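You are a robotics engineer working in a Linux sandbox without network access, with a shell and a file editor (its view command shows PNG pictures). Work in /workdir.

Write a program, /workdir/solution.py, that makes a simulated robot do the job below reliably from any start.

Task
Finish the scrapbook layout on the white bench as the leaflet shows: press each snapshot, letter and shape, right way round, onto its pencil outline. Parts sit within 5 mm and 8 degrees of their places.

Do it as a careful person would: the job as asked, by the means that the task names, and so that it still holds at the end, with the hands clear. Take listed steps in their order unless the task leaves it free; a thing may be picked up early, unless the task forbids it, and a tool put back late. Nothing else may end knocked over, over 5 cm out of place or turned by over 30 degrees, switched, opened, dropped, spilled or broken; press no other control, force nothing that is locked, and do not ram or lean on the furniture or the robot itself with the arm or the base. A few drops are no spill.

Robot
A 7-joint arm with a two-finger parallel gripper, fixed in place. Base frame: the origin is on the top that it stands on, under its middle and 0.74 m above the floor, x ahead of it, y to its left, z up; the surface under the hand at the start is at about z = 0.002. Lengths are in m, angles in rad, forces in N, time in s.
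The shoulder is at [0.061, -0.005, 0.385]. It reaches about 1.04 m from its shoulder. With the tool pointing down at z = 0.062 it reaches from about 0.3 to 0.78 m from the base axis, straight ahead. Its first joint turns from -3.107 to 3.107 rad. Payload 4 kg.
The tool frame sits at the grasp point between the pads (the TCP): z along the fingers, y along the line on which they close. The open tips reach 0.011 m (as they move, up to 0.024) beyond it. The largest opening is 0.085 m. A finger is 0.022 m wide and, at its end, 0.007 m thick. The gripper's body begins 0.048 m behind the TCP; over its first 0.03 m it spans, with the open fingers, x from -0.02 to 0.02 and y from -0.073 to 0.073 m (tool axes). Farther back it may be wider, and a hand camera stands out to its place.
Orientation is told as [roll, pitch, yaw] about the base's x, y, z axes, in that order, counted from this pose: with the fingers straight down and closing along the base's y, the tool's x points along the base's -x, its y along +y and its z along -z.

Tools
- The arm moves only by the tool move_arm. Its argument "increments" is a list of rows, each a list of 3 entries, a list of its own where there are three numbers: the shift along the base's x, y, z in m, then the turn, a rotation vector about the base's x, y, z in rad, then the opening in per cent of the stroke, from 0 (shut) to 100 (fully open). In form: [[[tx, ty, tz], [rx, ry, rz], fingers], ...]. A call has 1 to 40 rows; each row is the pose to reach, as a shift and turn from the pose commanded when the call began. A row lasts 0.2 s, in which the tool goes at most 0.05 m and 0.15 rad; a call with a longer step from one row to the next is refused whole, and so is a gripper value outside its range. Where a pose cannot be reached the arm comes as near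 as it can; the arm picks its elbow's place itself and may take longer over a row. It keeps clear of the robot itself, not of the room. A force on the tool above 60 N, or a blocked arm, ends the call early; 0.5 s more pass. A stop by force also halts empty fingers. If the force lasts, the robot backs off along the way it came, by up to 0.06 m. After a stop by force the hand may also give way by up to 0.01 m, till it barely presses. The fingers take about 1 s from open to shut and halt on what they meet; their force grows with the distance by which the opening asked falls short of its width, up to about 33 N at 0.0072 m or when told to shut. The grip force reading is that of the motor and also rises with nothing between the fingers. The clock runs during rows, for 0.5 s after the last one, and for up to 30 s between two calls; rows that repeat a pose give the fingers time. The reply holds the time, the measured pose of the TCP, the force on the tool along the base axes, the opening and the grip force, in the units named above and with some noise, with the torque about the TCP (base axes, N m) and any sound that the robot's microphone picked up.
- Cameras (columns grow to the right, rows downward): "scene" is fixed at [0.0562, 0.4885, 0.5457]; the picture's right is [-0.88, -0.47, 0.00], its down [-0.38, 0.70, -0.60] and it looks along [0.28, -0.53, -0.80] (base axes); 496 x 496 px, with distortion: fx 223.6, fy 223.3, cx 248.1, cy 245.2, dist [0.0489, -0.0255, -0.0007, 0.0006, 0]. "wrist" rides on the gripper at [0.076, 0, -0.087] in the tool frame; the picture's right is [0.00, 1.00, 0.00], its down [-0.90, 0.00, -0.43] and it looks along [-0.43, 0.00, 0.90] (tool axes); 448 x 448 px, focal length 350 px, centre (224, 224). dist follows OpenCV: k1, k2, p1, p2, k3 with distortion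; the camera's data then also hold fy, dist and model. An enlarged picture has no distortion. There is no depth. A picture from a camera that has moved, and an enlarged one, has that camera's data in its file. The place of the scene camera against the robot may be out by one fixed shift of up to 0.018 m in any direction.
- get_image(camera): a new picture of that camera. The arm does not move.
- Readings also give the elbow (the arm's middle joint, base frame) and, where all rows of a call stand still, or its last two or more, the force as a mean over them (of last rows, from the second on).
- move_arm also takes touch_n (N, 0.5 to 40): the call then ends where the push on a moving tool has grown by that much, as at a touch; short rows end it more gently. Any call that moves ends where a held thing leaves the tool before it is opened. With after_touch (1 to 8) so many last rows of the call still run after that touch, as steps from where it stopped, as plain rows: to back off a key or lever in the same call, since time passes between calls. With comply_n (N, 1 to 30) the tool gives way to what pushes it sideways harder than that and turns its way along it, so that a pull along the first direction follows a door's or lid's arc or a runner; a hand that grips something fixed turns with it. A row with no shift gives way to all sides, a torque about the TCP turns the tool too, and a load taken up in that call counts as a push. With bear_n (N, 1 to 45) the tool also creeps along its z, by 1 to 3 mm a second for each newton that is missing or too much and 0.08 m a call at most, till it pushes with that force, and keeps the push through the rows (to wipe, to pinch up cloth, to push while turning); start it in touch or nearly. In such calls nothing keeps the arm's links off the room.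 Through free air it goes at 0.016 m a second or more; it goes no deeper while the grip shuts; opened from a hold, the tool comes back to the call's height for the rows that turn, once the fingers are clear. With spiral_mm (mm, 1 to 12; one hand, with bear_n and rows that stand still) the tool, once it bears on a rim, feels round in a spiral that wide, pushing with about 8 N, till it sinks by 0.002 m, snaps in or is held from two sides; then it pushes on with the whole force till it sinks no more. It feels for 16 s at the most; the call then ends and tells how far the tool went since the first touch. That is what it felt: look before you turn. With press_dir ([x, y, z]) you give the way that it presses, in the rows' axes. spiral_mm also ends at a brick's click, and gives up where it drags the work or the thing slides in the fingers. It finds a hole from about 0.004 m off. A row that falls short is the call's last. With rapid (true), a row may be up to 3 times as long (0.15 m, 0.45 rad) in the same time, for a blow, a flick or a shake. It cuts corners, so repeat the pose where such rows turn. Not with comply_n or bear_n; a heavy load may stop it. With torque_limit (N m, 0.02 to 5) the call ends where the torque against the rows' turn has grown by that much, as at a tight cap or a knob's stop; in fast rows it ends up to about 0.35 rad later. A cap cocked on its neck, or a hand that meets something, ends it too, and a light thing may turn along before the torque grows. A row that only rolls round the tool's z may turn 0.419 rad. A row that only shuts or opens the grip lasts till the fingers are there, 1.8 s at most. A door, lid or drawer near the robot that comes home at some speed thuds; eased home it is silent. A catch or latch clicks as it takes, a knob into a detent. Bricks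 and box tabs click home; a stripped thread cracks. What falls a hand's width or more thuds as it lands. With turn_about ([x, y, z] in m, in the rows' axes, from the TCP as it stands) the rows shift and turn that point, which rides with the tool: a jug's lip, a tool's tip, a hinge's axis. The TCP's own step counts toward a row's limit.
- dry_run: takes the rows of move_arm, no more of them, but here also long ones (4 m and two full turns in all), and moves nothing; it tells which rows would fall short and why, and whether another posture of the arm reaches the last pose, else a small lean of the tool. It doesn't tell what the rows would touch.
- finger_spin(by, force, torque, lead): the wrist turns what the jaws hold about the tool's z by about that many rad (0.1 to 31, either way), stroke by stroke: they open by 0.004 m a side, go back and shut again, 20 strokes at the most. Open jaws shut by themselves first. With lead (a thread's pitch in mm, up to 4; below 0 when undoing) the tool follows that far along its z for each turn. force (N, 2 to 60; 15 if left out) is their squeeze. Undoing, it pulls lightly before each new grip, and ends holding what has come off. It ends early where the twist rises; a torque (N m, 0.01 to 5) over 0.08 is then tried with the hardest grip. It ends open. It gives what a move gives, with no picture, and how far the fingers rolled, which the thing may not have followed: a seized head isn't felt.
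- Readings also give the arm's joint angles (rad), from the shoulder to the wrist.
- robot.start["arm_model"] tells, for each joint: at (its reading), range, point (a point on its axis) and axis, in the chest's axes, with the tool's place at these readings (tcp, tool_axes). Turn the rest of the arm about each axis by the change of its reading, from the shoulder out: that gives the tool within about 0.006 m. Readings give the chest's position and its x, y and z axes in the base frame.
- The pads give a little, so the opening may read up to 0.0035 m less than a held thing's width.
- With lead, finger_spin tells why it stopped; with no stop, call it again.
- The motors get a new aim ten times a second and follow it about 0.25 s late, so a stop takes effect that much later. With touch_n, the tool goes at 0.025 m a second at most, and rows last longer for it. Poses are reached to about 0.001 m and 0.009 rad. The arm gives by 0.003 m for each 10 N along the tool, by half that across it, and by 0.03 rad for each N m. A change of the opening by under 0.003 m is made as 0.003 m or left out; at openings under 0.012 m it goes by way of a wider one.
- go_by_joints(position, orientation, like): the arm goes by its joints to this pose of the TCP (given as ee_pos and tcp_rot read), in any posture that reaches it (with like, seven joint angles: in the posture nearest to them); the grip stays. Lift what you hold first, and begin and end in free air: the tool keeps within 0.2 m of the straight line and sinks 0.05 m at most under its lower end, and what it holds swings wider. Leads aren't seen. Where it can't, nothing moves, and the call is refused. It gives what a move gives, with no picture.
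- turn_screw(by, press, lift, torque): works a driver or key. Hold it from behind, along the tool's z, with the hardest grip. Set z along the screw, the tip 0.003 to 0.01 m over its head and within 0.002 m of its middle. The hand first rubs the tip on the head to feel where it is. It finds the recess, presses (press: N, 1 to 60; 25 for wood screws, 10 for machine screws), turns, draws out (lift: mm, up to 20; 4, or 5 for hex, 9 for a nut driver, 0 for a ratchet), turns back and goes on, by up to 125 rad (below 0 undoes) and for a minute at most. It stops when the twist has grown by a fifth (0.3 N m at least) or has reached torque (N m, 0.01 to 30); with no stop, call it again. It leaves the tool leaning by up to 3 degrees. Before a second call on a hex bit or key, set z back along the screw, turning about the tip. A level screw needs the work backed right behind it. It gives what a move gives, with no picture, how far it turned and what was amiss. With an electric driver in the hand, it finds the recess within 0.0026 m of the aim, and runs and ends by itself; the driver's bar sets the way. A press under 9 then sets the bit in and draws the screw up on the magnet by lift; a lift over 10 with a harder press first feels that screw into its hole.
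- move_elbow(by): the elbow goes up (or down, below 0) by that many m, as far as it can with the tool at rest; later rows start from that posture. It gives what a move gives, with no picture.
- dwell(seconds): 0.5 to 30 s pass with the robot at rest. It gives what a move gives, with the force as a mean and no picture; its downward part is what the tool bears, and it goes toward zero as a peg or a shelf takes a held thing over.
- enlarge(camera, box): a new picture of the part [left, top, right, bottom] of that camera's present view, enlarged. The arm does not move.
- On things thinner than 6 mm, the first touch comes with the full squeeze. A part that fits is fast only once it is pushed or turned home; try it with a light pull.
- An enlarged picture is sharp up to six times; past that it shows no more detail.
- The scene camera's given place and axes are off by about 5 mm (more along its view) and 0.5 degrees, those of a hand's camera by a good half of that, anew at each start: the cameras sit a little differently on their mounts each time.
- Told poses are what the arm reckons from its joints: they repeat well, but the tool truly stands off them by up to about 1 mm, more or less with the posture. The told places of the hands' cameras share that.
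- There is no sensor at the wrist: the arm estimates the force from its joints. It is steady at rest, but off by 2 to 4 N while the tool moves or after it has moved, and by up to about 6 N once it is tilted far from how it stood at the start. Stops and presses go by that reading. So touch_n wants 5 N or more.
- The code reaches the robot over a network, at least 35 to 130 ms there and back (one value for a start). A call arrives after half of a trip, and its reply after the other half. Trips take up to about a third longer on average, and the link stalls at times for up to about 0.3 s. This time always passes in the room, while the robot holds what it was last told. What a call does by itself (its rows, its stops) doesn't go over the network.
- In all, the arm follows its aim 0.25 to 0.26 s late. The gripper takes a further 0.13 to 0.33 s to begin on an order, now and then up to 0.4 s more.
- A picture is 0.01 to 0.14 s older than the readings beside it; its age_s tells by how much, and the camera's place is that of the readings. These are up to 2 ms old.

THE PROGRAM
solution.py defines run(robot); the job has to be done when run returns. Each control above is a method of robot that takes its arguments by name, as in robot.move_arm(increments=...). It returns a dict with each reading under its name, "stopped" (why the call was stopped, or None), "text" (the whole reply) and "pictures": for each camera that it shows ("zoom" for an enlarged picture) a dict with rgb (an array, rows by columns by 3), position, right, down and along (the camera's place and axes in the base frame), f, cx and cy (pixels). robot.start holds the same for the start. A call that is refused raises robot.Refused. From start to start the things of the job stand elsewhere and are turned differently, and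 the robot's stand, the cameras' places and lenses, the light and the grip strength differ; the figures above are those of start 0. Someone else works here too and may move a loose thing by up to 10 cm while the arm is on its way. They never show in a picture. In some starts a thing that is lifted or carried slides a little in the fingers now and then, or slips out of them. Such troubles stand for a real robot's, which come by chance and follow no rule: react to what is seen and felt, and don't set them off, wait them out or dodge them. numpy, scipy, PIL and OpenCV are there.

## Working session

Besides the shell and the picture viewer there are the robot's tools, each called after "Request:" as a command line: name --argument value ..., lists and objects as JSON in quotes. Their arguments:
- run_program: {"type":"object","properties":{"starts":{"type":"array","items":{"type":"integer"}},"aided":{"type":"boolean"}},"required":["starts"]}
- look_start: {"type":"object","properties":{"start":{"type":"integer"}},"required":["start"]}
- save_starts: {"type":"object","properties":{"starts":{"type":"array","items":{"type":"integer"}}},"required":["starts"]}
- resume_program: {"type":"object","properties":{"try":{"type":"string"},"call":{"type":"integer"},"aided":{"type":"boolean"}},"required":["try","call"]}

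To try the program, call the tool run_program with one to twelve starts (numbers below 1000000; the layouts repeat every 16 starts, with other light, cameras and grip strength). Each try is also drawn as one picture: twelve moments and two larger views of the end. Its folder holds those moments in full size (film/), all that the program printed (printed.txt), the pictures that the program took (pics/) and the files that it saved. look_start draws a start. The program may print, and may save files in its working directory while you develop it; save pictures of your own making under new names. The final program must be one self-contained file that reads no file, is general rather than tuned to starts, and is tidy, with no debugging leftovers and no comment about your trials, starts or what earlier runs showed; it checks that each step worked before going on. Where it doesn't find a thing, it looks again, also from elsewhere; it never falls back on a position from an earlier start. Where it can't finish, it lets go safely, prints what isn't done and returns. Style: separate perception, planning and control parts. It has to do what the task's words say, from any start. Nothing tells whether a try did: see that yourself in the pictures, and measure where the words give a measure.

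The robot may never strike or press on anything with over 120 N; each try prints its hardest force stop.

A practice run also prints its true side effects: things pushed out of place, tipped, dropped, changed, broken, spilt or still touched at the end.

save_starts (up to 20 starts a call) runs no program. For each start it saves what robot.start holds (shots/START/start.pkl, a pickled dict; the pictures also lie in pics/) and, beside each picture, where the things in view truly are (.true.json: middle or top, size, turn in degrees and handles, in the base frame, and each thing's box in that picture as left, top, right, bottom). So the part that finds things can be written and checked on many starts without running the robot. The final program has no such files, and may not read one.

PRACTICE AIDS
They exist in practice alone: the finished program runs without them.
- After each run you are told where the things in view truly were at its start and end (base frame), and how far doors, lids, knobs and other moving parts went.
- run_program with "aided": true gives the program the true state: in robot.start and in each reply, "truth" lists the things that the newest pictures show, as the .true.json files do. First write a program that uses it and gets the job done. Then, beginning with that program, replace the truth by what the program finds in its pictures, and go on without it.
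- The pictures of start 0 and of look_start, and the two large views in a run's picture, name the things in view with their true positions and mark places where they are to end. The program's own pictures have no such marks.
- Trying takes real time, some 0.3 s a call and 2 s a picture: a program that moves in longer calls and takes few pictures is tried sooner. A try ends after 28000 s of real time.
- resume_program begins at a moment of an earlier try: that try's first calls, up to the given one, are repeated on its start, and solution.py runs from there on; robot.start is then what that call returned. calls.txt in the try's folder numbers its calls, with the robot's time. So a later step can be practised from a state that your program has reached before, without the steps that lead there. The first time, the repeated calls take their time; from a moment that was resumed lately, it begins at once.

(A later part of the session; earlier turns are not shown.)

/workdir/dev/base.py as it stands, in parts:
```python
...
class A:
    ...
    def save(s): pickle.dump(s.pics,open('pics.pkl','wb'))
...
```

Request:
run_program --starts '[1008,1009,1010,1011,1012,1013,1014,1015,1016,1017,1018,1019]'

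```text
start 1008: the program ran to its end; ended at 582 s after 444 calls; force stops 0; side effects: none; picture: runs/029_start1008/film.png
truly, at the start (base frame, m): foam sticker c middle [0.318, 0.411, 0.014], turned -90.0 degrees; foam sticker r middle [0.396, 0.477, 0.014], turned -90.0 degrees; foam sticker o middle [0.24, 0.345, 0.014], turned -90.0 degrees; foam sticker p middle [0.318, 0.477, 0.014], turned -90.0 degrees; foam sticker f middle [0.24, 0.477, 0.014], turned -90.0 degrees; foam sticker u middle [0.396, 0.411, 0.014], turned -90.0 degrees; foam sticker n middle [0.318, 0.345, 0.014], turned -90.0 degrees; teal framed snapshot middle [0.39, -0.162, 0.014], turned -90.0 degrees; pink framed snapshot middle [0.27, -0.115, 0.014], turned -90.0 degrees; green framed snapshot middle [0.27, -0.21, 0.014], turned -90.0 degrees; red foam heart middle [0.237, 0.411, 0.014], turned -90.0 degrees; blue foam flower middle [0.396, 0.345, 0.015], turned -90.0 degrees; scrapbook layout leaflet middle [0.586, 0.114, 0.133], turned -89.0 degrees; pencil marked layout sheet middle [0.31, 0.12, 0.004], turned -90.0 degrees
truly, at the end (base frame, m): foam sticker c middle [0.417, 0.227, 0.008], turned -90.0 degrees; foam sticker r middle [0.417, 0.186, 0.008], turned -91.0 degrees; foam sticker o middle [0.417, 0.147, 0.008], turned -91.0 degrees; foam sticker p middle [0.418, 0.108, 0.008], turned -91.0 degrees; foam sticker f middle [0.204, 0.092, 0.008], turned -91.0 degrees; foam sticker u middle [0.203, 0.052, 0.008], turned -90.0 degrees; foam sticker n middle [0.202, 0.012, 0.008], turned -90.0 degrees; teal framed snapshot middle [0.31, 0.207, 0.007], turned -90.0 degrees; pink framed snapshot middle [0.31, 0.119, 0.007], turned -90.0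 degrees; green framed snapshot middle [0.311, 0.032, 0.007], turned -90.0 degrees; red foam heart middle [0.413, 0.02, 0.007], turned -91.0 degrees; blue foam flower middle [0.203, 0.21, 0.008], turned -90.0 degrees; pencil marked layout sheet middle [0.31, 0.12, 0.004], turned -90.0 degrees; scrapbook layout leaflet middle [0.586, 0.114, 0.133], turned -89.0 degrees
All parts are pressed onto their outlines.

start 1009: the program ran to its end; ended at 600 s after 442 calls; force stops 0; side effects: none; picture: runs/029_start1009/film.png
truly, at the start (base frame, m): foam sticker c middle [0.318, 0.461, 0.014], turned -90.0 degrees; foam sticker r middle [0.396, 0.527, 0.014], turned -90.0 degrees; foam sticker o middle [0.24, 0.395, 0.014], turned -90.0 degrees; foam sticker p middle [0.318, 0.527, 0.014], turned -90.0 degrees; foam sticker f middle [0.24, 0.527, 0.014], turned -90.0 degrees; foam sticker u middle [0.396, 0.461, 0.014], turned -90.0 degrees; foam sticker n middle [0.318, 0.395, 0.014], turned -90.0 degrees; teal framed snapshot middle [0.39, -0.112, 0.014], turned -90.0 degrees; pink framed snapshot middle [0.27, -0.065, 0.014], turned -90.0 degrees; green framed snapshot middle [0.27, -0.16, 0.014], turned -90.0 degrees; red foam heart middle [0.237, 0.461, 0.014], turned -90.0 degrees; blue foam flower middle [0.396, 0.395, 0.015], turned -90.0 degrees
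truly, at the end (base frame, m): foam sticker c middle [0.417, 0.276, 0.008], turned -91.0 degrees; foam sticker r middle [0.417, 0.237, 0.008], turned -91.0 degrees; foam sticker o middle [0.418, 0.197, 0.008], turned -90.0 degrees; foam sticker p middle [0.417, 0.157, 0.008], turned -91.0 degrees; foam sticker f middle [0.204, 0.14, 0.008], turned -91.0 degrees; foam sticker u middle [0.205, 0.103, 0.008], turned -90.0 degrees; foam sticker n middle [0.204, 0.062, 0.008], turned -90.0 degrees; teal framed snapshot middle [0.311, 0.259, 0.007], turned -90.0 degrees; pink framed snapshot middle [0.31, 0.17, 0.007], turned -90.0 degrees; green framed snapshot middle [0.31, 0.082, 0.007], turned -90.0 degrees; red foam heart middle [0.415, 0.072, 0.007], turned -90.0 degrees; blue foam flower middle [0.204, 0.26, 0.008], turned -90.0 degrees; pencil marked layout sheet middle [0.31, 0.171, 0.004], turned -90.0 degrees; scrapbook layout leaflet middle [0.589, 0.12, 0.133], turned -90.0 degrees
All parts are pressed onto their outlines.

start 1010: the program ran to its end; ended at 600 s after 441 calls; force stops 0; side effects: none; picture: runs/029_start1010/film.png
truly, at the start (base frame, m): foam sticker c middle [0.318, 0.461, 0.014], turned -90.0 degrees; foam sticker r middle [0.396, 0.527, 0.014], turned -90.0 degrees; foam sticker o middle [0.24, 0.395, 0.014], turned -90.0 degrees; foam sticker p middle [0.318, 0.527, 0.014], turned -90.0 degrees; foam sticker f middle [0.24, 0.527, 0.014], turned -90.0 degrees; foam sticker u middle [0.396, 0.461, 0.014], turned -90.0 degrees; foam sticker n middle [0.318, 0.395, 0.014], turned -90.0 degrees; teal framed snapshot middle [0.39, -0.112, 0.014], turned -90.0 degrees; pink framed snapshot middle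 [0.27, -0.065, 0.014], turned -90.0 degrees; green framed snapshot middle [0.27, -0.16, 0.014], turned -90.0 degrees; red foam heart middle [0.237, 0.461, 0.014], turned -90.0 degrees; blue foam flower middle [0.396, 0.395, 0.015], turned -90.0 degrees; scrapbook layout leaflet middle [0.585, 0.201, 0.133], turned -91.0 degrees; pencil marked layout sheet middle [0.31, 0.17, 0.004], turned -90.0 degrees
truly, at the end (base frame, m): foam sticker c middle [0.418, 0.277, 0.008], turned -93.0 degrees; foam sticker r middle [0.418, 0.238, 0.008], turned -91.0 degrees; foam sticker o middle [0.418, 0.198, 0.008], turned -90.0 degrees; foam sticker p middle [0.419, 0.158, 0.008], turned -90.0 degrees; foam sticker f middle [0.204, 0.14, 0.008], turned -90.0 degrees; foam sticker u middle [0.204, 0.104, 0.008], turned -90.0 degrees; foam sticker n middle [0.204, 0.063, 0.008], turned -90.0 degrees; teal framed snapshot middle [0.311, 0.259, 0.007], turned -90.0 degrees; pink framed snapshot middle [0.309, 0.171, 0.007], turned -90.0 degrees; green framed snapshot middle [0.309, 0.082, 0.007], turned -90.0 degrees; red foam heart middle [0.413, 0.071, 0.007], turned -90.0 degrees; blue foam flower middle [0.203, 0.26, 0.008], turned -90.0 degrees; pencil marked layout sheet middle [0.311, 0.17, 0.004], turned -90.0 degrees; scrapbook layout leaflet middle [0.585, 0.201, 0.133], turned -91.0 degrees
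All parts are pressed onto their outlines.

start 1011: the program ran to its end; ended at 690 s after 500 calls; force stops 0; side effects: none; picture: runs/029_start1011/film.png
truly, at the start (base frame, m): foam sticker c middle [0.586, 0.136, 0.014], turned -135.0 degrees; foam sticker r middle [0.688, 0.128, 0.014], turned -135.0 degrees; foam sticker o middle [0.484, 0.145, 0.014], turned -135.0 degrees; foam sticker p middle [0.633, 0.183, 0.014], turned -135.0 degrees; foam sticker f middle [0.578, 0.238, 0.014], turned -135.0 degrees; foam sticker u middle [0.641, 0.081, 0.014], turned -135.0 degrees; foam sticker n middle [0.54, 0.09, 0.014], turned -135.0 degrees; teal framed snapshot middle [0.232, -0.32, 0.014], turned -135.0 degrees; pink framed snapshot middle [0.18, -0.202, 0.014], turned -135.0 degrees; green framed snapshot middle [0.113, -0.269, 0.014], turned -135.0 degrees; red foam heart middle [0.529, 0.194, 0.014], turned -135.0 degrees; blue foam flower middle [0.595, 0.035, 0.015], turned -135.0 degrees
truly, at the end (base frame, m): foam sticker c middle [0.528, -0.064, 0.008], turned -135.0 degrees; foam sticker r middle [0.499, -0.092, 0.008], turned -136.0 degrees; foam sticker o middle [0.47, -0.121, 0.008], turned -135.0 degrees; foam sticker p middle [0.442, -0.15, 0.008], turned -135.0 degrees; foam sticker f middle [0.28, -0.008, 0.008], turned -136.0 degrees; foam sticker u middle [0.251, -0.035, 0.008], turned -135.0 degrees; foam sticker n middle [0.222, -0.065, 0.008], turned -135.0 degrees; teal framed snapshot middle [0.436, -0.002, 0.007], turned -135.0 degrees; pink framed snapshot middle [0.374, -0.065, 0.007], turned -135.0 degrees; green framed snapshot middle [0.311, -0.127, 0.007], turned -136.0 degrees;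 red foam heart middle [0.377, -0.208, 0.007], turned -135.0 degrees; blue foam flower middle [0.362, 0.075, 0.008], turned -135.0 degrees; pencil marked layout sheet middle [0.376, -0.064, 0.004], turned -135.0 degrees; scrapbook layout leaflet middle [0.63, -0.188, 0.133], turned -134.0 degrees
While laying the letter F: it slipped out of the fingers
All parts are pressed onto their outlines.

start 1012: the program ran to its end; ended at 618 s after 452 calls; force stops 0; side effects: none; picture: runs/029_start1012/film.png
truly, at the start (base frame, m): foam sticker c middle [0.318, 0.411, 0.014], turned -90.0 degrees; foam sticker r middle [0.396, 0.477, 0.014], turned -90.0 degrees; foam sticker o middle [0.24, 0.345, 0.014], turned -90.0 degrees; foam sticker p middle [0.318, 0.477, 0.014], turned -90.0 degrees; foam sticker f middle [0.24, 0.477, 0.014], turned -90.0 degrees; foam sticker u middle [0.396, 0.411, 0.014], turned -90.0 degrees; foam sticker n middle [0.318, 0.345, 0.014], turned -90.0 degrees; teal framed snapshot middle [0.39, -0.162, 0.014], turned -90.0 degrees; pink framed snapshot middle [0.27, -0.115, 0.014], turned -90.0 degrees; green framed snapshot middle [0.27, -0.21, 0.014], turned -90.0 degrees; red foam heart middle [0.237, 0.411, 0.014], turned -90.0 degrees; blue foam flower middle [0.396, 0.345, 0.015], turned -90.0 degrees; pencil marked layout sheet middle [0.31, 0.12, 0.004], turned -90.0 degrees; scrapbook layout leaflet middle [0.582, 0.115, 0.133], turned -91.0 degrees
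truly, at the end (base frame, m): foam sticker c middle [0.418, 0.226, 0.008], turned -90.0 degrees; foam sticker r middle [0.417, 0.186, 0.008], turned -92.0 degrees; foam sticker o middle [0.417, 0.147, 0.008], turned -90.0 degrees; foam sticker p middle [0.418, 0.108, 0.008], turned -90.0 degrees; foam sticker f middle [0.205, 0.092, 0.008], turned -90.0 degrees; foam sticker u middle [0.203, 0.051, 0.008], turned -90.0 degrees; foam sticker n middle [0.203, 0.011, 0.008], turned -90.0 degrees; teal framed snapshot middle [0.311, 0.207, 0.007], turned -90.0 degrees; pink framed snapshot middle [0.311, 0.119, 0.007], turned -90.0 degrees; green framed snapshot middle [0.311, 0.031, 0.007], turned -90.0 degrees; red foam heart middle [0.414, 0.021, 0.007], turned -90.0 degrees; blue foam flower middle [0.204, 0.209, 0.008], turned -90.0 degrees; pencil marked layout sheet middle [0.31, 0.12, 0.004], turned -90.0 degrees; scrapbook layout leaflet middle [0.582, 0.115, 0.133], turned -91.0 degrees
While laying the flower: it slipped out of the fingers
All parts are pressed onto their outlines.

start 1013: the program ran to its end; ended at 1269 s after 993 calls; force stops 0; side effects: none; picture: runs/029_start1013/film.png
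truly, at the start (base frame, m): foam sticker c middle [0.318, 0.411, 0.014], turned -90.0 degrees; foam sticker r middle [0.396, 0.477, 0.014], turned -90.0 degrees; foam sticker o middle [0.24, 0.345, 0.014], turned -90.0 degrees; foam sticker p middle [0.318, 0.477, 0.014], turned -90.0 degrees; foam sticker f middle [0.24, 0.477, 0.014], turned -90.0 degrees; foam sticker u middle [0.396, 0.411, 0.014], turned -90.0 degrees; foam sticker n middle [0.318, 0.345, 0.014], turned -90.0 degrees; teal framed snapshot middle [0.39, -0.162, 0.014], turned -90.0 degrees; pink framed snapshot middle [0.27, -0.115, 0.014], turned -90.0 degrees; green framed snapshot middle [0.27, -0.21, 0.014], turned -90.0 degrees; red foam heart middle [0.237, 0.411, 0.014], turned -90.0 degrees; blue foam flower middle [0.396, 0.345, 0.015], turned -90.0 degrees; scrapbook layout leaflet middle [0.581, 0.122, 0.133], turned -91.0 degrees
truly, at the end (base frame, m): foam sticker c middle [0.417, 0.225, 0.008], turned -92.0 degrees; foam sticker r middle [0.418, 0.185, 0.008], turned -91.0 degrees; foam sticker o middle [0.417, 0.146, 0.008], turned -90.0 degrees; foam sticker p middle [0.414, 0.109, 0.008], turned -90.0 degrees; foam sticker f middle [0.205, 0.093, 0.008], turned -90.0 degrees; foam sticker u middle [0.204, 0.052, 0.008], turned -91.0 degrees; foam sticker n middle [0.204, 0.013, 0.008], turned -91.0 degrees; teal framed snapshot middle [0.31, 0.208, 0.007], turned -90.0 degrees; pink framed snapshot middle [0.31, 0.12, 0.007], turned -90.0 degrees; green framed snapshot middle [0.309, 0.033, 0.007], turned -90.0 degrees; red foam heart middle [0.413, 0.019, 0.007], turned -90.0 degrees; blue foam flower middle [0.204, 0.211, 0.008], turned -90.0 degrees; pencil marked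 layout sheet middle [0.31, 0.12, 0.004], turned -90.0 degrees; scrapbook layout leaflet middle [0.581, 0.122, 0.133], turned -91.0 degrees
While laying the letter P: stopped in row 13: the held thing left the tool; the commanded pose is now the measured one
While laying the letter U: stopped in row 12: the held thing left the tool; the commanded pose is now the measured one
While laying the flower: stopped in row 3: the held thing left the tool; the commanded pose is now the measured one
While laying the flower: stopped in row 7: the held thing left the tool; the commanded pose is now the measured one
While laying the heart: stopped in row 14: the held thing left the tool; the commanded pose is now the measured one
While laying the heart: the fingers get at the heart from no side
All parts are pressed onto their outlines.

start 1014: the program ran to its end; ended at 604 s after 465 calls; force stops 0; side effects: none; picture: runs/029_start1014/film.png
truly, at the start (base frame, m): foam sticker c middle [0.318, 0.411, 0.014], turned -90.0 degrees; foam sticker r middle [0.396, 0.477, 0.014], turned -90.0 degrees; foam sticker o middle [0.24, 0.345, 0.014], turned -90.0 degrees; foam sticker p middle [0.318, 0.477, 0.014], turned -90.0 degrees; foam sticker f middle [0.24, 0.477, 0.014], turned -90.0 degrees; foam sticker u middle [0.396, 0.411, 0.014], turned -90.0 degrees; foam sticker n middle [0.318, 0.345, 0.014], turned -90.0 degrees; teal framed snapshot middle [0.39, -0.162, 0.014], turned -90.0 degrees; pink framed snapshot middle [0.27, -0.115, 0.014], turned -90.0 degrees; green framed snapshot middle [0.27, -0.21, 0.014], turned -90.0 degrees; red foam heart middle [0.237, 0.411, 0.014], turned -90.0 degrees; blue foam flower middle [0.396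, 0.345, 0.015], turned -90.0 degrees; scrapbook layout leaflet middle [0.58, 0.135, 0.133], turned -90.0 degrees; pencil marked layout sheet middle [0.31, 0.12, 0.004], turned -90.0 degrees
truly, at the end (base frame, m): foam sticker c middle [0.417, 0.227, 0.008], turned -89.0 degrees; foam sticker r middle [0.417, 0.188, 0.008], turned -90.0 degrees; foam sticker o middle [0.417, 0.148, 0.008], turned -90.0 degrees; foam sticker p middle [0.417, 0.107, 0.008], turned -90.0 degrees; foam sticker f middle [0.203, 0.092, 0.008], turned -90.0 degrees; foam sticker u middle [0.203, 0.052, 0.008], turned -90.0 degrees; foam sticker n middle [0.203, 0.012, 0.008], turned -91.0 degrees; teal framed snapshot middle [0.311, 0.208, 0.007], turned -90.0 degrees; pink framed snapshot middle [0.311, 0.121, 0.007], turned -91.0 degrees; green framed snapshot middle [0.311, 0.033, 0.007], turned -90.0 degrees; red foam heart middle [0.415, 0.022, 0.007], turned -89.0 degrees; blue foam flower middle [0.203, 0.21, 0.008], turned -90.0 degrees; pencil marked layout sheet middle [0.31, 0.12, 0.004], turned -90.0 degrees; scrapbook layout leaflet middle [0.58, 0.135, 0.133], turned -90.0 degrees
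All parts are pressed onto their outlines.

start 1015: the program ran to its end; ended at 676 s after 483 calls; force stops 0; side effects: none; picture: runs/029_start1015/film.png
truly, at the start (base frame, m): foam sticker c middle [0.586, 0.136, 0.014], turned -135.0 degrees; foam sticker r middle [0.688, 0.128, 0.014], turned -135.0 degrees; foam sticker o middle [0.484, 0.145, 0.014], turned -135.0 degrees; foam sticker p middle [0.633, 0.183, 0.014], turned -135.0 degrees; foam sticker f middle [0.578, 0.238, 0.014], turned -135.0 degrees; foam sticker u middle [0.641, 0.081, 0.014], turned -135.0 degrees; foam sticker n middle [0.54, 0.09, 0.014], turned -135.0 degrees; teal framed snapshot middle [0.232, -0.32, 0.014], turned -135.0 degrees; pink framed snapshot middle [0.18, -0.202, 0.014], turned -135.0 degrees; green framed snapshot middle [0.113, -0.269, 0.014], turned -135.0 degrees; red foam heart middle [0.529, 0.194, 0.014], turned -135.0 degrees; blue foam flower middle [0.595, 0.035, 0.015], turned -135.0 degrees; pencil marked layout sheet middle [0.375, -0.064, 0.004], turned -135.0 degrees
truly, at the end (base frame, m): foam sticker c middle [0.525, -0.065, 0.008], turned -137.0 degrees; foam sticker r middle [0.498, -0.092, 0.008], turned -137.0 degrees; foam sticker o middle [0.47, -0.12, 0.008], turned -135.0 degrees; foam sticker p middle [0.442, -0.147, 0.008], turned -135.0 degrees; foam sticker f middle [0.28, -0.008, 0.008], turned -135.0 degrees; foam sticker u middle [0.252, -0.036, 0.008], turned -135.0 degrees; foam sticker n middle [0.224, -0.063, 0.008], turned -136.0 degrees; teal framed snapshot middle [0.438, -0.002, 0.007], turned -135.0 degrees; pink framed snapshot middle [0.375, -0.064, 0.007], turned -135.0 degrees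; green framed snapshot middle [0.313, -0.126, 0.007], turned -135.0 degrees; red foam heart middle [0.378, -0.207, 0.007], turned -135.0 degrees; blue foam flower middle [0.362, 0.076, 0.008], turned -135.0 degrees; pencil marked layout sheet middle [0.376, -0.064, 0.004], turned -135.0 degrees; scrapbook layout leaflet middle [0.571, -0.253, 0.133], turned -134.0 degrees
While laying the letter F: stopped in row 11: the held thing left the tool; the commanded pose is now the measured one
All parts are pressed onto their outlines.

start 1016: the program ran to its end; ended at 670 s after 495 calls; force stops 0; side effects: none; picture: runs/029_start1016/film.png
truly, at the start (base frame, m): foam sticker c middle [0.318, 0.411, 0.014], turned -90.0 degrees; foam sticker r middle [0.396, 0.477, 0.014], turned -90.0 degrees; foam sticker o middle [0.24, 0.345, 0.014], turned -90.0 degrees; foam sticker p middle [0.318, 0.477, 0.014], turned -90.0 degrees; foam sticker f middle [0.24, 0.477, 0.014], turned -90.0 degrees; foam sticker u middle [0.396, 0.411, 0.014], turned -90.0 degrees; foam sticker n middle [0.318, 0.345, 0.014], turned -90.0 degrees; teal framed snapshot middle [0.39, -0.162, 0.014], turned -90.0 degrees; pink framed snapshot middle [0.27, -0.115, 0.014], turned -90.0 degrees; green framed snapshot middle [0.27, -0.21, 0.014], turned -90.0 degrees; red foam heart middle [0.237, 0.411, 0.014], turned -90.0 degrees; blue foam flower middle [0.396, 0.345, 0.015], turned -90.0 degrees; scrapbook layout leaflet middle [0.587, 0.136, 0.133], turned -90.0 degrees; pencil marked layout sheet middle [0.31, 0.12, 0.004], turned -90.0 degrees
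truly, at the end (base frame, m): foam sticker c middle [0.417, 0.227, 0.008], turned -91.0 degrees; foam sticker r middle [0.418, 0.187, 0.008], turned -91.0 degrees; foam sticker o middle [0.417, 0.148, 0.008], turned -90.0 degrees; foam sticker p middle [0.418, 0.108, 0.008], turned -91.0 degrees; foam sticker f middle [0.205, 0.093, 0.008], turned -90.0 degrees; foam sticker u middle [0.204, 0.052, 0.008], turned -90.0 degrees; foam sticker n middle [0.202, 0.012, 0.008], turned -90.0 degrees; teal framed snapshot middle [0.31, 0.208, 0.007], turned -90.0 degrees; pink framed snapshot middle [0.311, 0.119, 0.007], turned -90.0 degrees; green framed snapshot middle [0.309, 0.033, 0.007], turned -90.0 degrees; red foam heart middle [0.414, 0.021, 0.007], turned -90.0 degrees; blue foam flower middle [0.204, 0.21, 0.008], turned -90.0 degrees; pencil marked layout sheet middle [0.31, 0.12, 0.004], turned -90.0 degrees; scrapbook layout leaflet middle [0.587, 0.136, 0.133], turned -90.0 degrees
While laying the letter N: stopped in row 10: the held thing left the tool; the commanded pose is now the measured one
All parts are pressed onto their outlines.

start 1017: the program ran to its end; ended at 605 s after 457 calls; force stops 0; side effects: none; picture: runs/029_start1017/film.png
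truly, at the start (base frame, m): foam sticker c middle [0.318, 0.311, 0.014], turned -90.0 degrees; foam sticker r middle [0.396, 0.377, 0.014], turned -90.0 degrees; foam sticker o middle [0.24, 0.245, 0.014], turned -90.0 degrees; foam sticker p middle [0.318, 0.377, 0.014], turned -90.0 degrees; foam sticker f middle [0.24, 0.377, 0.014], turned -90.0 degrees; foam sticker u middle [0.396, 0.311, 0.014], turned -90.0 degrees; foam sticker n middle [0.318, 0.245, 0.014], turned -90.0 degrees; teal framed snapshot middle [0.39, -0.262, 0.014], turned -90.0 degrees; pink framed snapshot middle [0.27, -0.215, 0.014], turned -90.0 degrees; green framed snapshot middle [0.27, -0.31, 0.014], turned -90.0 degrees; red foam heart middle [0.237, 0.311, 0.014], turned -90.0 degrees; blue foam flower middle [0.396, 0.245, 0.015], turned -90.0 degrees; pencil marked layout sheet middle [0.31, 0.02, 0.004], turned -90.0 degrees
truly, at the end (base frame, m): foam sticker c middle [0.418, 0.127, 0.008], turned -90.0 degrees; foam sticker r middle [0.418, 0.087, 0.008], turned -91.0 degrees; foam sticker o middle [0.417, 0.047, 0.008], turned -90.0 degrees; foam sticker p middle [0.418, 0.008, 0.008], turned -91.0 degrees; foam sticker f middle [0.204, -0.008, 0.008], turned -91.0 degrees; foam sticker u middle [0.204, -0.048, 0.008], turned -90.0 degrees; foam sticker n middle [0.204, -0.088, 0.008], turned -90.0 degrees; teal framed snapshot middle [0.31, 0.109, 0.007], turned -90.0 degrees; pink framed snapshot middle [0.31, 0.02, 0.007], turned -90.0 degrees; green framed snapshot middle [0.311, -0.068, 0.007], turned -90.0 degrees; red foam heart middle [0.413, -0.079, 0.007], turned -90.0 degrees; blue foam flower middle [0.203, 0.11, 0.008], turned -90.0 degrees; pencil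 marked layout sheet middle [0.311, 0.02, 0.004], turned -90.0 degrees; scrapbook layout leaflet middle [0.587, 0.04, 0.133], turned -89.0 degrees
All parts are pressed onto their outlines.

start 1018: the program ran to its end; ended at 589 s after 444 calls; force stops 0; side effects: none; picture: runs/029_start1018/film.png
truly, at the start (base frame, m): foam sticker c middle [0.318, 0.461, 0.014], turned -90.0 degrees; foam sticker r middle [0.396, 0.527, 0.014], turned -90.0 degrees; foam sticker o middle [0.24, 0.395, 0.014], turned -90.0 degrees; foam sticker p middle [0.318, 0.527, 0.014], turned -90.0 degrees; foam sticker f middle [0.24, 0.527, 0.014], turned -90.0 degrees; foam sticker u middle [0.396, 0.461, 0.014], turned -90.0 degrees; foam sticker n middle [0.318, 0.395, 0.014], turned -90.0 degrees; teal framed snapshot middle [0.39, -0.112, 0.014], turned -90.0 degrees; pink framed snapshot middle [0.27, -0.065, 0.014], turned -90.0 degrees; green framed snapshot middle [0.27, -0.16, 0.014], turned -90.0 degrees; red foam heart middle [0.237, 0.461, 0.014], turned -90.0 degrees; blue foam flower middle [0.396, 0.395, 0.015], turned -90.0 degrees
truly, at the end (base frame, m): foam sticker c middle [0.417, 0.278, 0.008], turned -90.0 degrees; foam sticker r middle [0.417, 0.238, 0.008], turned -91.0 degrees; foam sticker o middle [0.417, 0.197, 0.008], turned -90.0 degrees; foam sticker p middle [0.417, 0.158, 0.008], turned -91.0 degrees; foam sticker f middle [0.204, 0.141, 0.008], turned -91.0 degrees; foam sticker u middle [0.204, 0.103, 0.008], turned -91.0 degrees; foam sticker n middle [0.203, 0.063, 0.008], turned -90.0 degrees; teal framed snapshot middle [0.31, 0.258, 0.007], turned -90.0 degrees; pink framed snapshot middle [0.311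, 0.17, 0.007], turned -90.0 degrees; green framed snapshot middle [0.31, 0.083, 0.007], turned -91.0 degrees; red foam heart middle [0.415, 0.072, 0.007], turned -90.0 degrees; blue foam flower middle [0.204, 0.26, 0.008], turned -90.0 degrees; pencil marked layout sheet middle [0.311, 0.171, 0.004], turned -90.0 degrees; scrapbook layout leaflet middle [0.579, 0.17, 0.133], turned -90.0 degrees
All parts are pressed onto their outlines.

start 1019: the program ran to its end; ended at 652 s after 471 calls; force stops 0; side effects: none; picture: runs/029_start1019/film.png
truly, at the start (base frame, m): foam sticker c middle [0.318, 0.411, 0.014], turned -90.0 degrees; foam sticker r middle [0.396, 0.477, 0.014], turned -90.0 degrees; foam sticker o middle [0.24, 0.345, 0.014], turned -90.0 degrees; foam sticker p middle [0.318, 0.477, 0.014], turned -90.0 degrees; foam sticker f middle [0.24, 0.477, 0.014], turned -90.0 degrees; foam sticker u middle [0.396, 0.411, 0.014], turned -90.0 degrees; foam sticker n middle [0.318, 0.345, 0.014], turned -90.0 degrees; teal framed snapshot middle [0.39, -0.162, 0.014], turned -90.0 degrees; pink framed snapshot middle [0.27, -0.115, 0.014], turned -90.0 degrees; green framed snapshot middle [0.27, -0.21, 0.014], turned -90.0 degrees; red foam heart middle [0.237, 0.411, 0.014], turned -90.0 degrees; blue foam flower middle [0.396, 0.345, 0.015], turned -90.0 degrees; scrapbook layout leaflet middle [0.579, 0.12, 0.133], turned -90.0 degrees; pencil marked layout sheet middle [0.31, 0.12, 0.004], turned -90.0 degrees
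truly, at the end (base frame, m): foam sticker c middle [0.418, 0.226, 0.008], turned -91.0 degrees; foam sticker r middle [0.418, 0.187, 0.008], turned -91.0 degrees; foam sticker o middle [0.417, 0.148, 0.008], turned -90.0 degrees; foam sticker p middle [0.418, 0.107, 0.008], turned -91.0 degrees; foam sticker f middle [0.203, 0.093, 0.008], turned -90.0 degrees; foam sticker u middle [0.203, 0.052, 0.008], turned -90.0 degrees; foam sticker n middle [0.203, 0.012, 0.008], turned -90.0 degrees; teal framed snapshot middle [0.31, 0.207, 0.007], turned -90.0 degrees; pink framed snapshot middle [0.311, 0.12, 0.007], turned -90.0 degrees; green framed snapshot middle [0.31, 0.031, 0.007], turned -90.0 degrees; red foam heart middle [0.413, 0.02, 0.007], turned -90.0 degrees; blue foam flower middle [0.204, 0.21, 0.008], turned -90.0 degrees; pencil marked layout sheet middle [0.31, 0.12, 0.004], turned -90.0 degrees; scrapbook layout leaflet middle [0.579, 0.12, 0.133], turned -90.0 degrees
All parts are pressed onto their outlines.
```

View /workdir/runs/029_start1013/film.png

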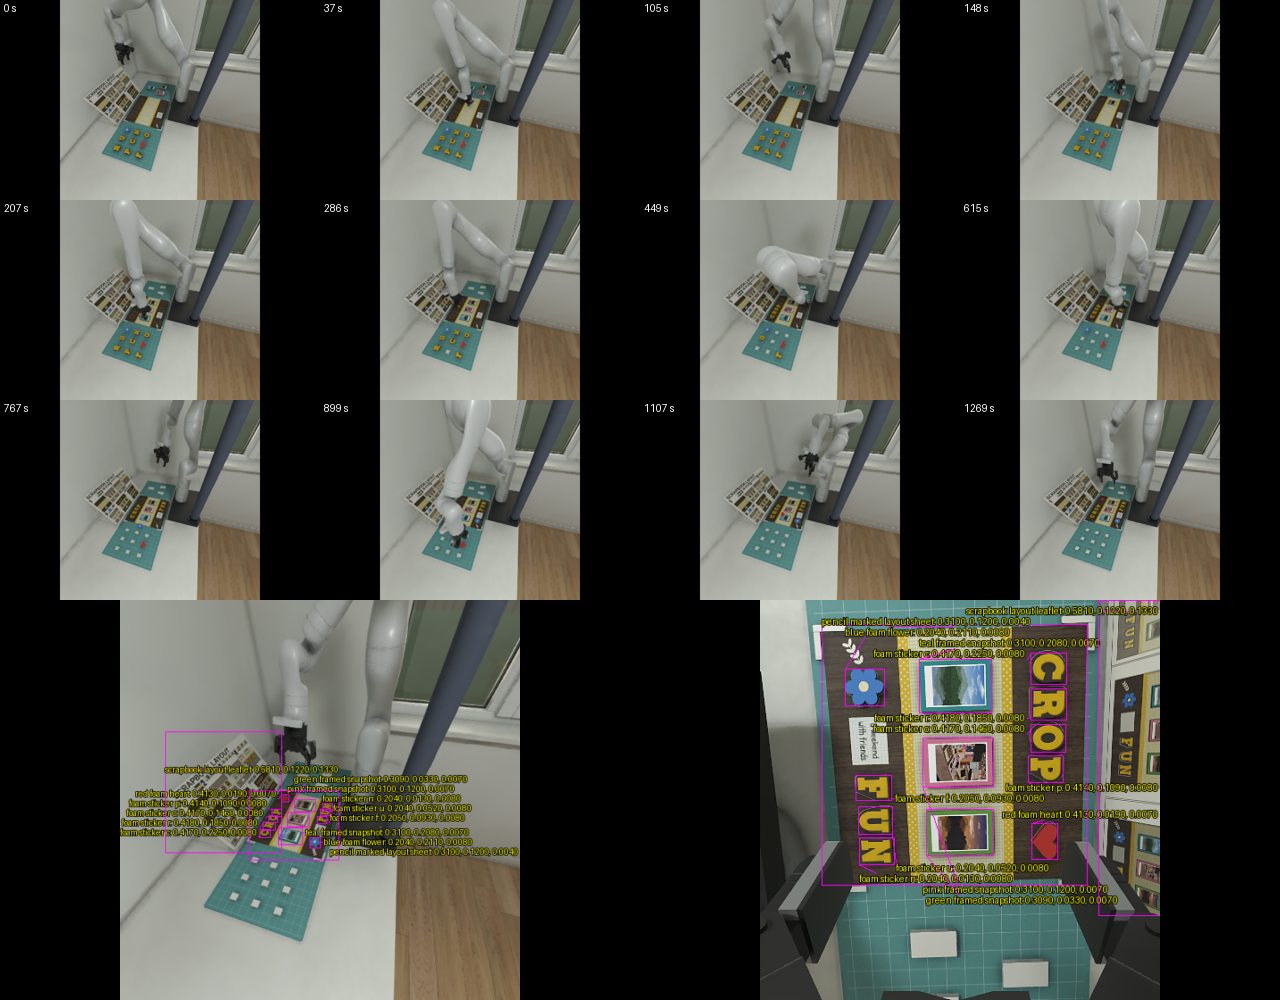

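```bash
cd /workdir && ls runs/029_start1013 runs/029_start1013/film | head -40; ls runs/029_start1013/pics | wc -l; head -5 runs/029_start1013/calls.txt; cat runs/029_start1013/printed.txt | head
```

```text
runs/029_start1013:
calls.txt
film
film.png
pics
printed.txt
solution.py

runs/029_start1013/film:
00_0s.png
01_37s.png
02_105s.png
03_148s.png
04_207s.png
05_286s.png
06_449s.png
07_615s.png
08_767s.png
09_899s.png
10_1107s.png
11_1269s.png
868
1 0.0 s get_image
2 4.1 s go_by_joints
3 5.0 s move_arm
4 5.1 s get_image
5 18.8 s go_by_joints
While laying the letter P: stopped in row 13: the held thing left the tool; the commanded pose is now the measured one
While laying the letter U: stopped in row 12: the held thing left the tool; the commanded pose is now the measured one
While laying the flower: stopped in row 3: the held thing left the tool; the commanded pose is now the measured one
While laying the flower: stopped in row 7: the held thing left the tool; the commanded pose is now the measured one
While laying the heart: stopped in row 14: the held thing left the tool; the commanded pose is now the measured one
While laying the heart: the fingers get at the heart from no side
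All parts are pressed onto their outlines.
```

```bash
cd /workdir && ls runs/029_start1013/pics | grep png | awk -F_ '{print $1":"$2}' | sed 's/.png//' | tr '\n' ' ' | sed 's/:wrist/w/g; s/:zoom/z/g' | cut -c1-3000; echo; awk '$2>880' runs/029_start1013/calls.txt | awk '{printf "%s:%s:%s ", $1,int($2),substr($4,1,2)}' | cut -c1-4500
```

```text
000:scene 000w 001:scene 004w 009w 026w 030w 033w 037w 038z 039z 040z 041z 042z 044z 045z 046z 047z 051w 052z 053z 054z 055z 056z 057z 058z 059z 060z 066w 067z 068z 069z 073w 074z 075z 076z 080w 089w 096w 1002w 1003z 1004z 1005z 1008w 1017w 1023w 1034w 1037w 1038z 1039z 1040z 1041z 1042z 1043z 1044z 1045z 1046z 1047z 1048z 1049z 108w 111w 121w 127w 139w 142w 151w 158w 170w 173w 174z 176z 177z 180w 196w 197z 200w 201z 205w 206z 209w 210z 215w 223w 230w 240w 244w 252w 259w 270w 274w 282w 288w 300w 303w 312w 318w 330w 333w 334z 335z 336z 337z 338z 339z 340z 344w 355w 362w 372w 376w 396w 397z 400w 401z 404w 417w 418z 421w 422z 425w 426z 430w 431z 434w 442w 448w 459w 463w 471w 478w 488w 491w 492z 493z 494z 495z 496z 497z 498z 499z 500z 501z 503w 504z 507w 508z 512w 526w 527z 530w 531z 536w 550w 551z 554w 555z 558w 559z 563w 564z 568w 569z 570z 571z 572z 573z 574z 575z 576z 577z 578z 579z 580z 581z 582z 583z 584z 585z 586z 589w 590z 591z 592z 593z 596w 597z 598z 599z 600z 601z 602z 603z 605z 606z 607z 610w 611z 612z 615w 616z 617z 618z 619z 620z 621z 624w 625z 626z 627z 628z 629z 630z 633w 634z 637w 638z 639z 640z 643w 644z 645z 646z 650w 651z 652z 653z 656w 657z 660w 661z 664w 665z 666z 667z 670w 671z 674w 675z 678w 679z 680z 681z 685w 688w 691w 699w 705w 715w 719w 733w 734z 737w 738z 741w 742z 743z 746w 747z 752w 753z 755z 756z 757z 758z 759z 760z 761z 762z 763z 764z 765z 766z 767z 768z 769z 772w 773z 776w 777z 778z 779z 780z 781z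 782z 783z 784z 785z 786z 787z 788z 789z 790z 791z 794w 795z 798w 799z 800z 801z 802z 803z 804z 806z 807z 808z 809z 812w 813z 814z 815z 816z 817z 818z 819z 820z 821z 822z 825w 826z 827z 828z 829z 830z 831z 832z 833z 834z 837w 838z 839z 840z 841z 842z 843z 844z 845z 846z 849w 850z 851z 852z 853z 854z 855z 856z 857z 858z 859z 860z 861z 862z 865w 866z 868z 869z 870z 871z 872z 873z 874z 875z 876z 877z 878z 879z 880z 881z 884w 885z 886z 889w 890z 891z 892z 893z 894z 895z 896z 899w 900z 901z 902z 903z 906w 907z 908z 909z 910z 911z 912z 913z 916w 917z 918z 921w 922z 923z 924z 925z 926z 928z 931w 932z 933z 936w 937z 938z 939z 940z 943w 944z 947w 948z 959w 960z 963w 964z 968w 969z 970z 971z 974w 975z 976z 977z 988w 989z 992w 993z 996w 997z 998z 999z 

651:880:mo 652:881:mo 653:883:mo 654:883:ge 655:884:mo 656:885:mo 657:887:mo 658:888:mo 659:889:mo 660:890:mo 661:891:mo 662:892:mo 663:894:mo 664:894:ge 665:897:go 666:898:mo 667:898:ge 668:899:dr 669:900:mo 670:902:mo 671:903:mo 672:904:mo 673:905:mo 674:909:mo 675:910:mo 676:911:mo 677:913:mo 678:915:mo 679:918:go 680:919:mo 681:919:ge 682:920:en 683:925:go 684:926:mo 685:926:ge 686:926:en 687:931:go 688:932:mo 689:932:ge 690:932:en 691:934:en 692:936:go 693:937:mo 694:937:ge 695:938:en 696:939:mo 697:940:mo 698:944:go 699:945:mo 700:945:ge 701:947:en 702:948:en 703:948:en 704:949:en 705:950:en 706:950:en 707:952:en 708:952:en 709:952:en 710:954:en 711:954:en 712:955:en 713:955:en 714:956:en 715:956:en 716:956:en 717:959:go 718:960:mo 719:960:ge 720:960:en 721:968:go 722:969:mo 723:969:ge 724:971:en 725:972:en 726:972:en 727:973:en 728:974:en 729:974:en 730:975:en 731:976:en 732:976:en 733:977:en 734:977:en 735:978:en 736:979:en 737:979:en 738:979:en 739:988:go 740:988:mo 741:989:ge 742:989:en 743:991:go 744:992:mo 745:992:ge 746:992:en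 747:993:en 748:995:en 749:996:en 750:997:en 751:997:en 752:998:en 753:999:en 754:1000:en 755:1001:en 756:1006:go 757:1007:mo 758:1007:ge 759:1007:en 760:1007:en 761:1008:en 762:1008:en 763:1008:en 764:1009:en 765:1009:en 766:1009:en 767:1010:en 768:1010:en 769:1015:go 770:1016:mo 771:1016:ge 772:1018:en 773:1018:en 774:1018:en 775:1020:en 776:1020:en 777:1020:en 778:1021:en 779:1021:en 780:1022:en 781:1025:go 782:1026:mo 783:1026:ge 784:1028:en 785:1028:en 786:1029:en 787:1030:en 788:1030:en 789:1031:en 790:1031:en 791:1032:en 792:1032:en 793:1037:mo 794:1037:ge 795:1038:en 796:1039:en 797:1039:en 798:1040:en 799:1041:en 800:1041:en 801:1042:en 802:1043:en 803:1043:en 804:1043:en 805:1045:en 806:1045:en 807:1046:en 808:1048:go 809:1049:mo 810:1049:ge 811:1051:en 812:1052:en 813:1052:en 814:1053:en 815:1053:en 816:1054:en 817:1055:en 818:1056:en 819:1056:en 820:1057:en 821:1057:en 822:1057:en 823:1058:en 824:1059:en 825:1059:en 826:1061:go 827:1062:mo 828:1062:ge 829:1062:en 830:1062:en 831:1066:go 832:1067:mo 833:1067:ge 834:1068:en 835:1069:en 836:1071:en 837:1071:en 838:1072:en 839:1073:en 840:1074:en 841:1080:go 842:1081:mo 843:1081:ge 844:1081:en 845:1081:en 846:1082:en 847:1082:en 848:1086:go 849:1087:mo 850:1087:ge 851:1087:en 852:1089:en 853:1090:en 854:1091:en 855:1092:en 856:1092:en 857:1092:en 858:1095:mo 859:1095:ge 860:1095:en 861:1096:en 862:1102:mo 863:1102:ge 864:1102:en 865:1104:en 866:1105:en 867:1105:en 868:1106:en 869:1107:en 870:1113:go 871:1114:mo 872:1114:ge 873:1114:en 874:1114:en 875:1118:go 876:1119:mo 877:1119:ge 878:1120:en 879:1121:en 880:1121:en 881:1121:en 882:1125:go 883:1126:mo 884:1126:ge 885:1126:en 886:1130:go 887:1131:mo 888:1131:ge 889:1132:en 890:1138:go 891:1140:mo 892:1141:mo 893:1144:mo 894:1147:mo 895:1147:mo 896:1149:mo 897:1150:mo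 898:1153:go 899:1155:mo 900:1155:ge 901:1156:en 902:1160:go 903:1161:mo 904:1161:ge 905:1161:en 906:1165:go 907:1166:mo 908:1166:ge 909:1167:en 910:1168:en 911:1169:en 912:1173:go 913:1174:mo 914:1174:ge 915:1174:en 916:1175:en 917:1175:en 918:1186:go 919:1188:mo 920:1189:mo 921:1192:mo 922:1194:mo 923:1195:mo 924:1196:mo 925:1197:mo 926:1200:go 927:1201:mo 928:1201:ge 929:1202:en 930:1205:go 931:1206:mo 932:1206:ge 933:1207:en 934:1210:go 935:1211:mo 936:1211:ge 937:1212:en 938:1213:en 939:1214:en 940:1222:go 941:1223:mo 942:1223:ge 943:1223:en 944:1223:en 945:1224:en 946:1227:mo 947:1227:ge 948:1227:dr 949:1228:mo 950:1230:mo 951:1231:mo 952:1233:mo 953:1234:mo 954:1236:mo 955:1238:mo 956:1238:ge 957:1239:mo 958:1241:mo 959:1242:mo 960:1243:mo 961:1245:mo 962:1245:ge 963:1246:mo 964:1248:mo 965:1249:mo 966:1250:mo 967:1251:mo 968:1252:mo 969:1253:mo 970:1254:mo 971:1256:mo 972:1257:mo 973:1257:ge 974:1260:go 975:1261:mo 976:1261:ge 977:1263:en 978:1263:en 979:1264:en 980:1264:en 981:1265:en 982:1265:en 983:1265:en 984:1265:en 985:1266:en 986:1266:en 987:1266:en 988:1266:en 989:1268:mo 990:1269:mo 
```

```bash
cd /workdir && python3 - <<'E'
import glob,numpy as np
from PIL import Image,ImageDraw
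def sheet(ns,out,cols=4,s=380):
    ims=[]
    for n in ns:
        f=glob.glob(f'runs/029_start1013/pics/{n:03d}_*.png')[0]
        im=Image.open(f).convert('RGB').resize((s,s)); ImageDraw.Draw(im).text((4,4),str(n),fill=(255,0,255)); ims.append(np.array(im))
    while len(ims)%cols: ims.append(np.zeros_like(ims[0]))
    Image.fromarray(np.vstack([np.hstack(ims[i:i+cols]) for i in range(0,len(ims),cols)])).save(out)
sheet([733,734,737,738,741,746,959,960,988,989,992,1008],'v/a.png')
sheet([755,776,798,812,825,837,849,865,889,899,906,921],'v/b.png')
E
```

```text
(no output)
```

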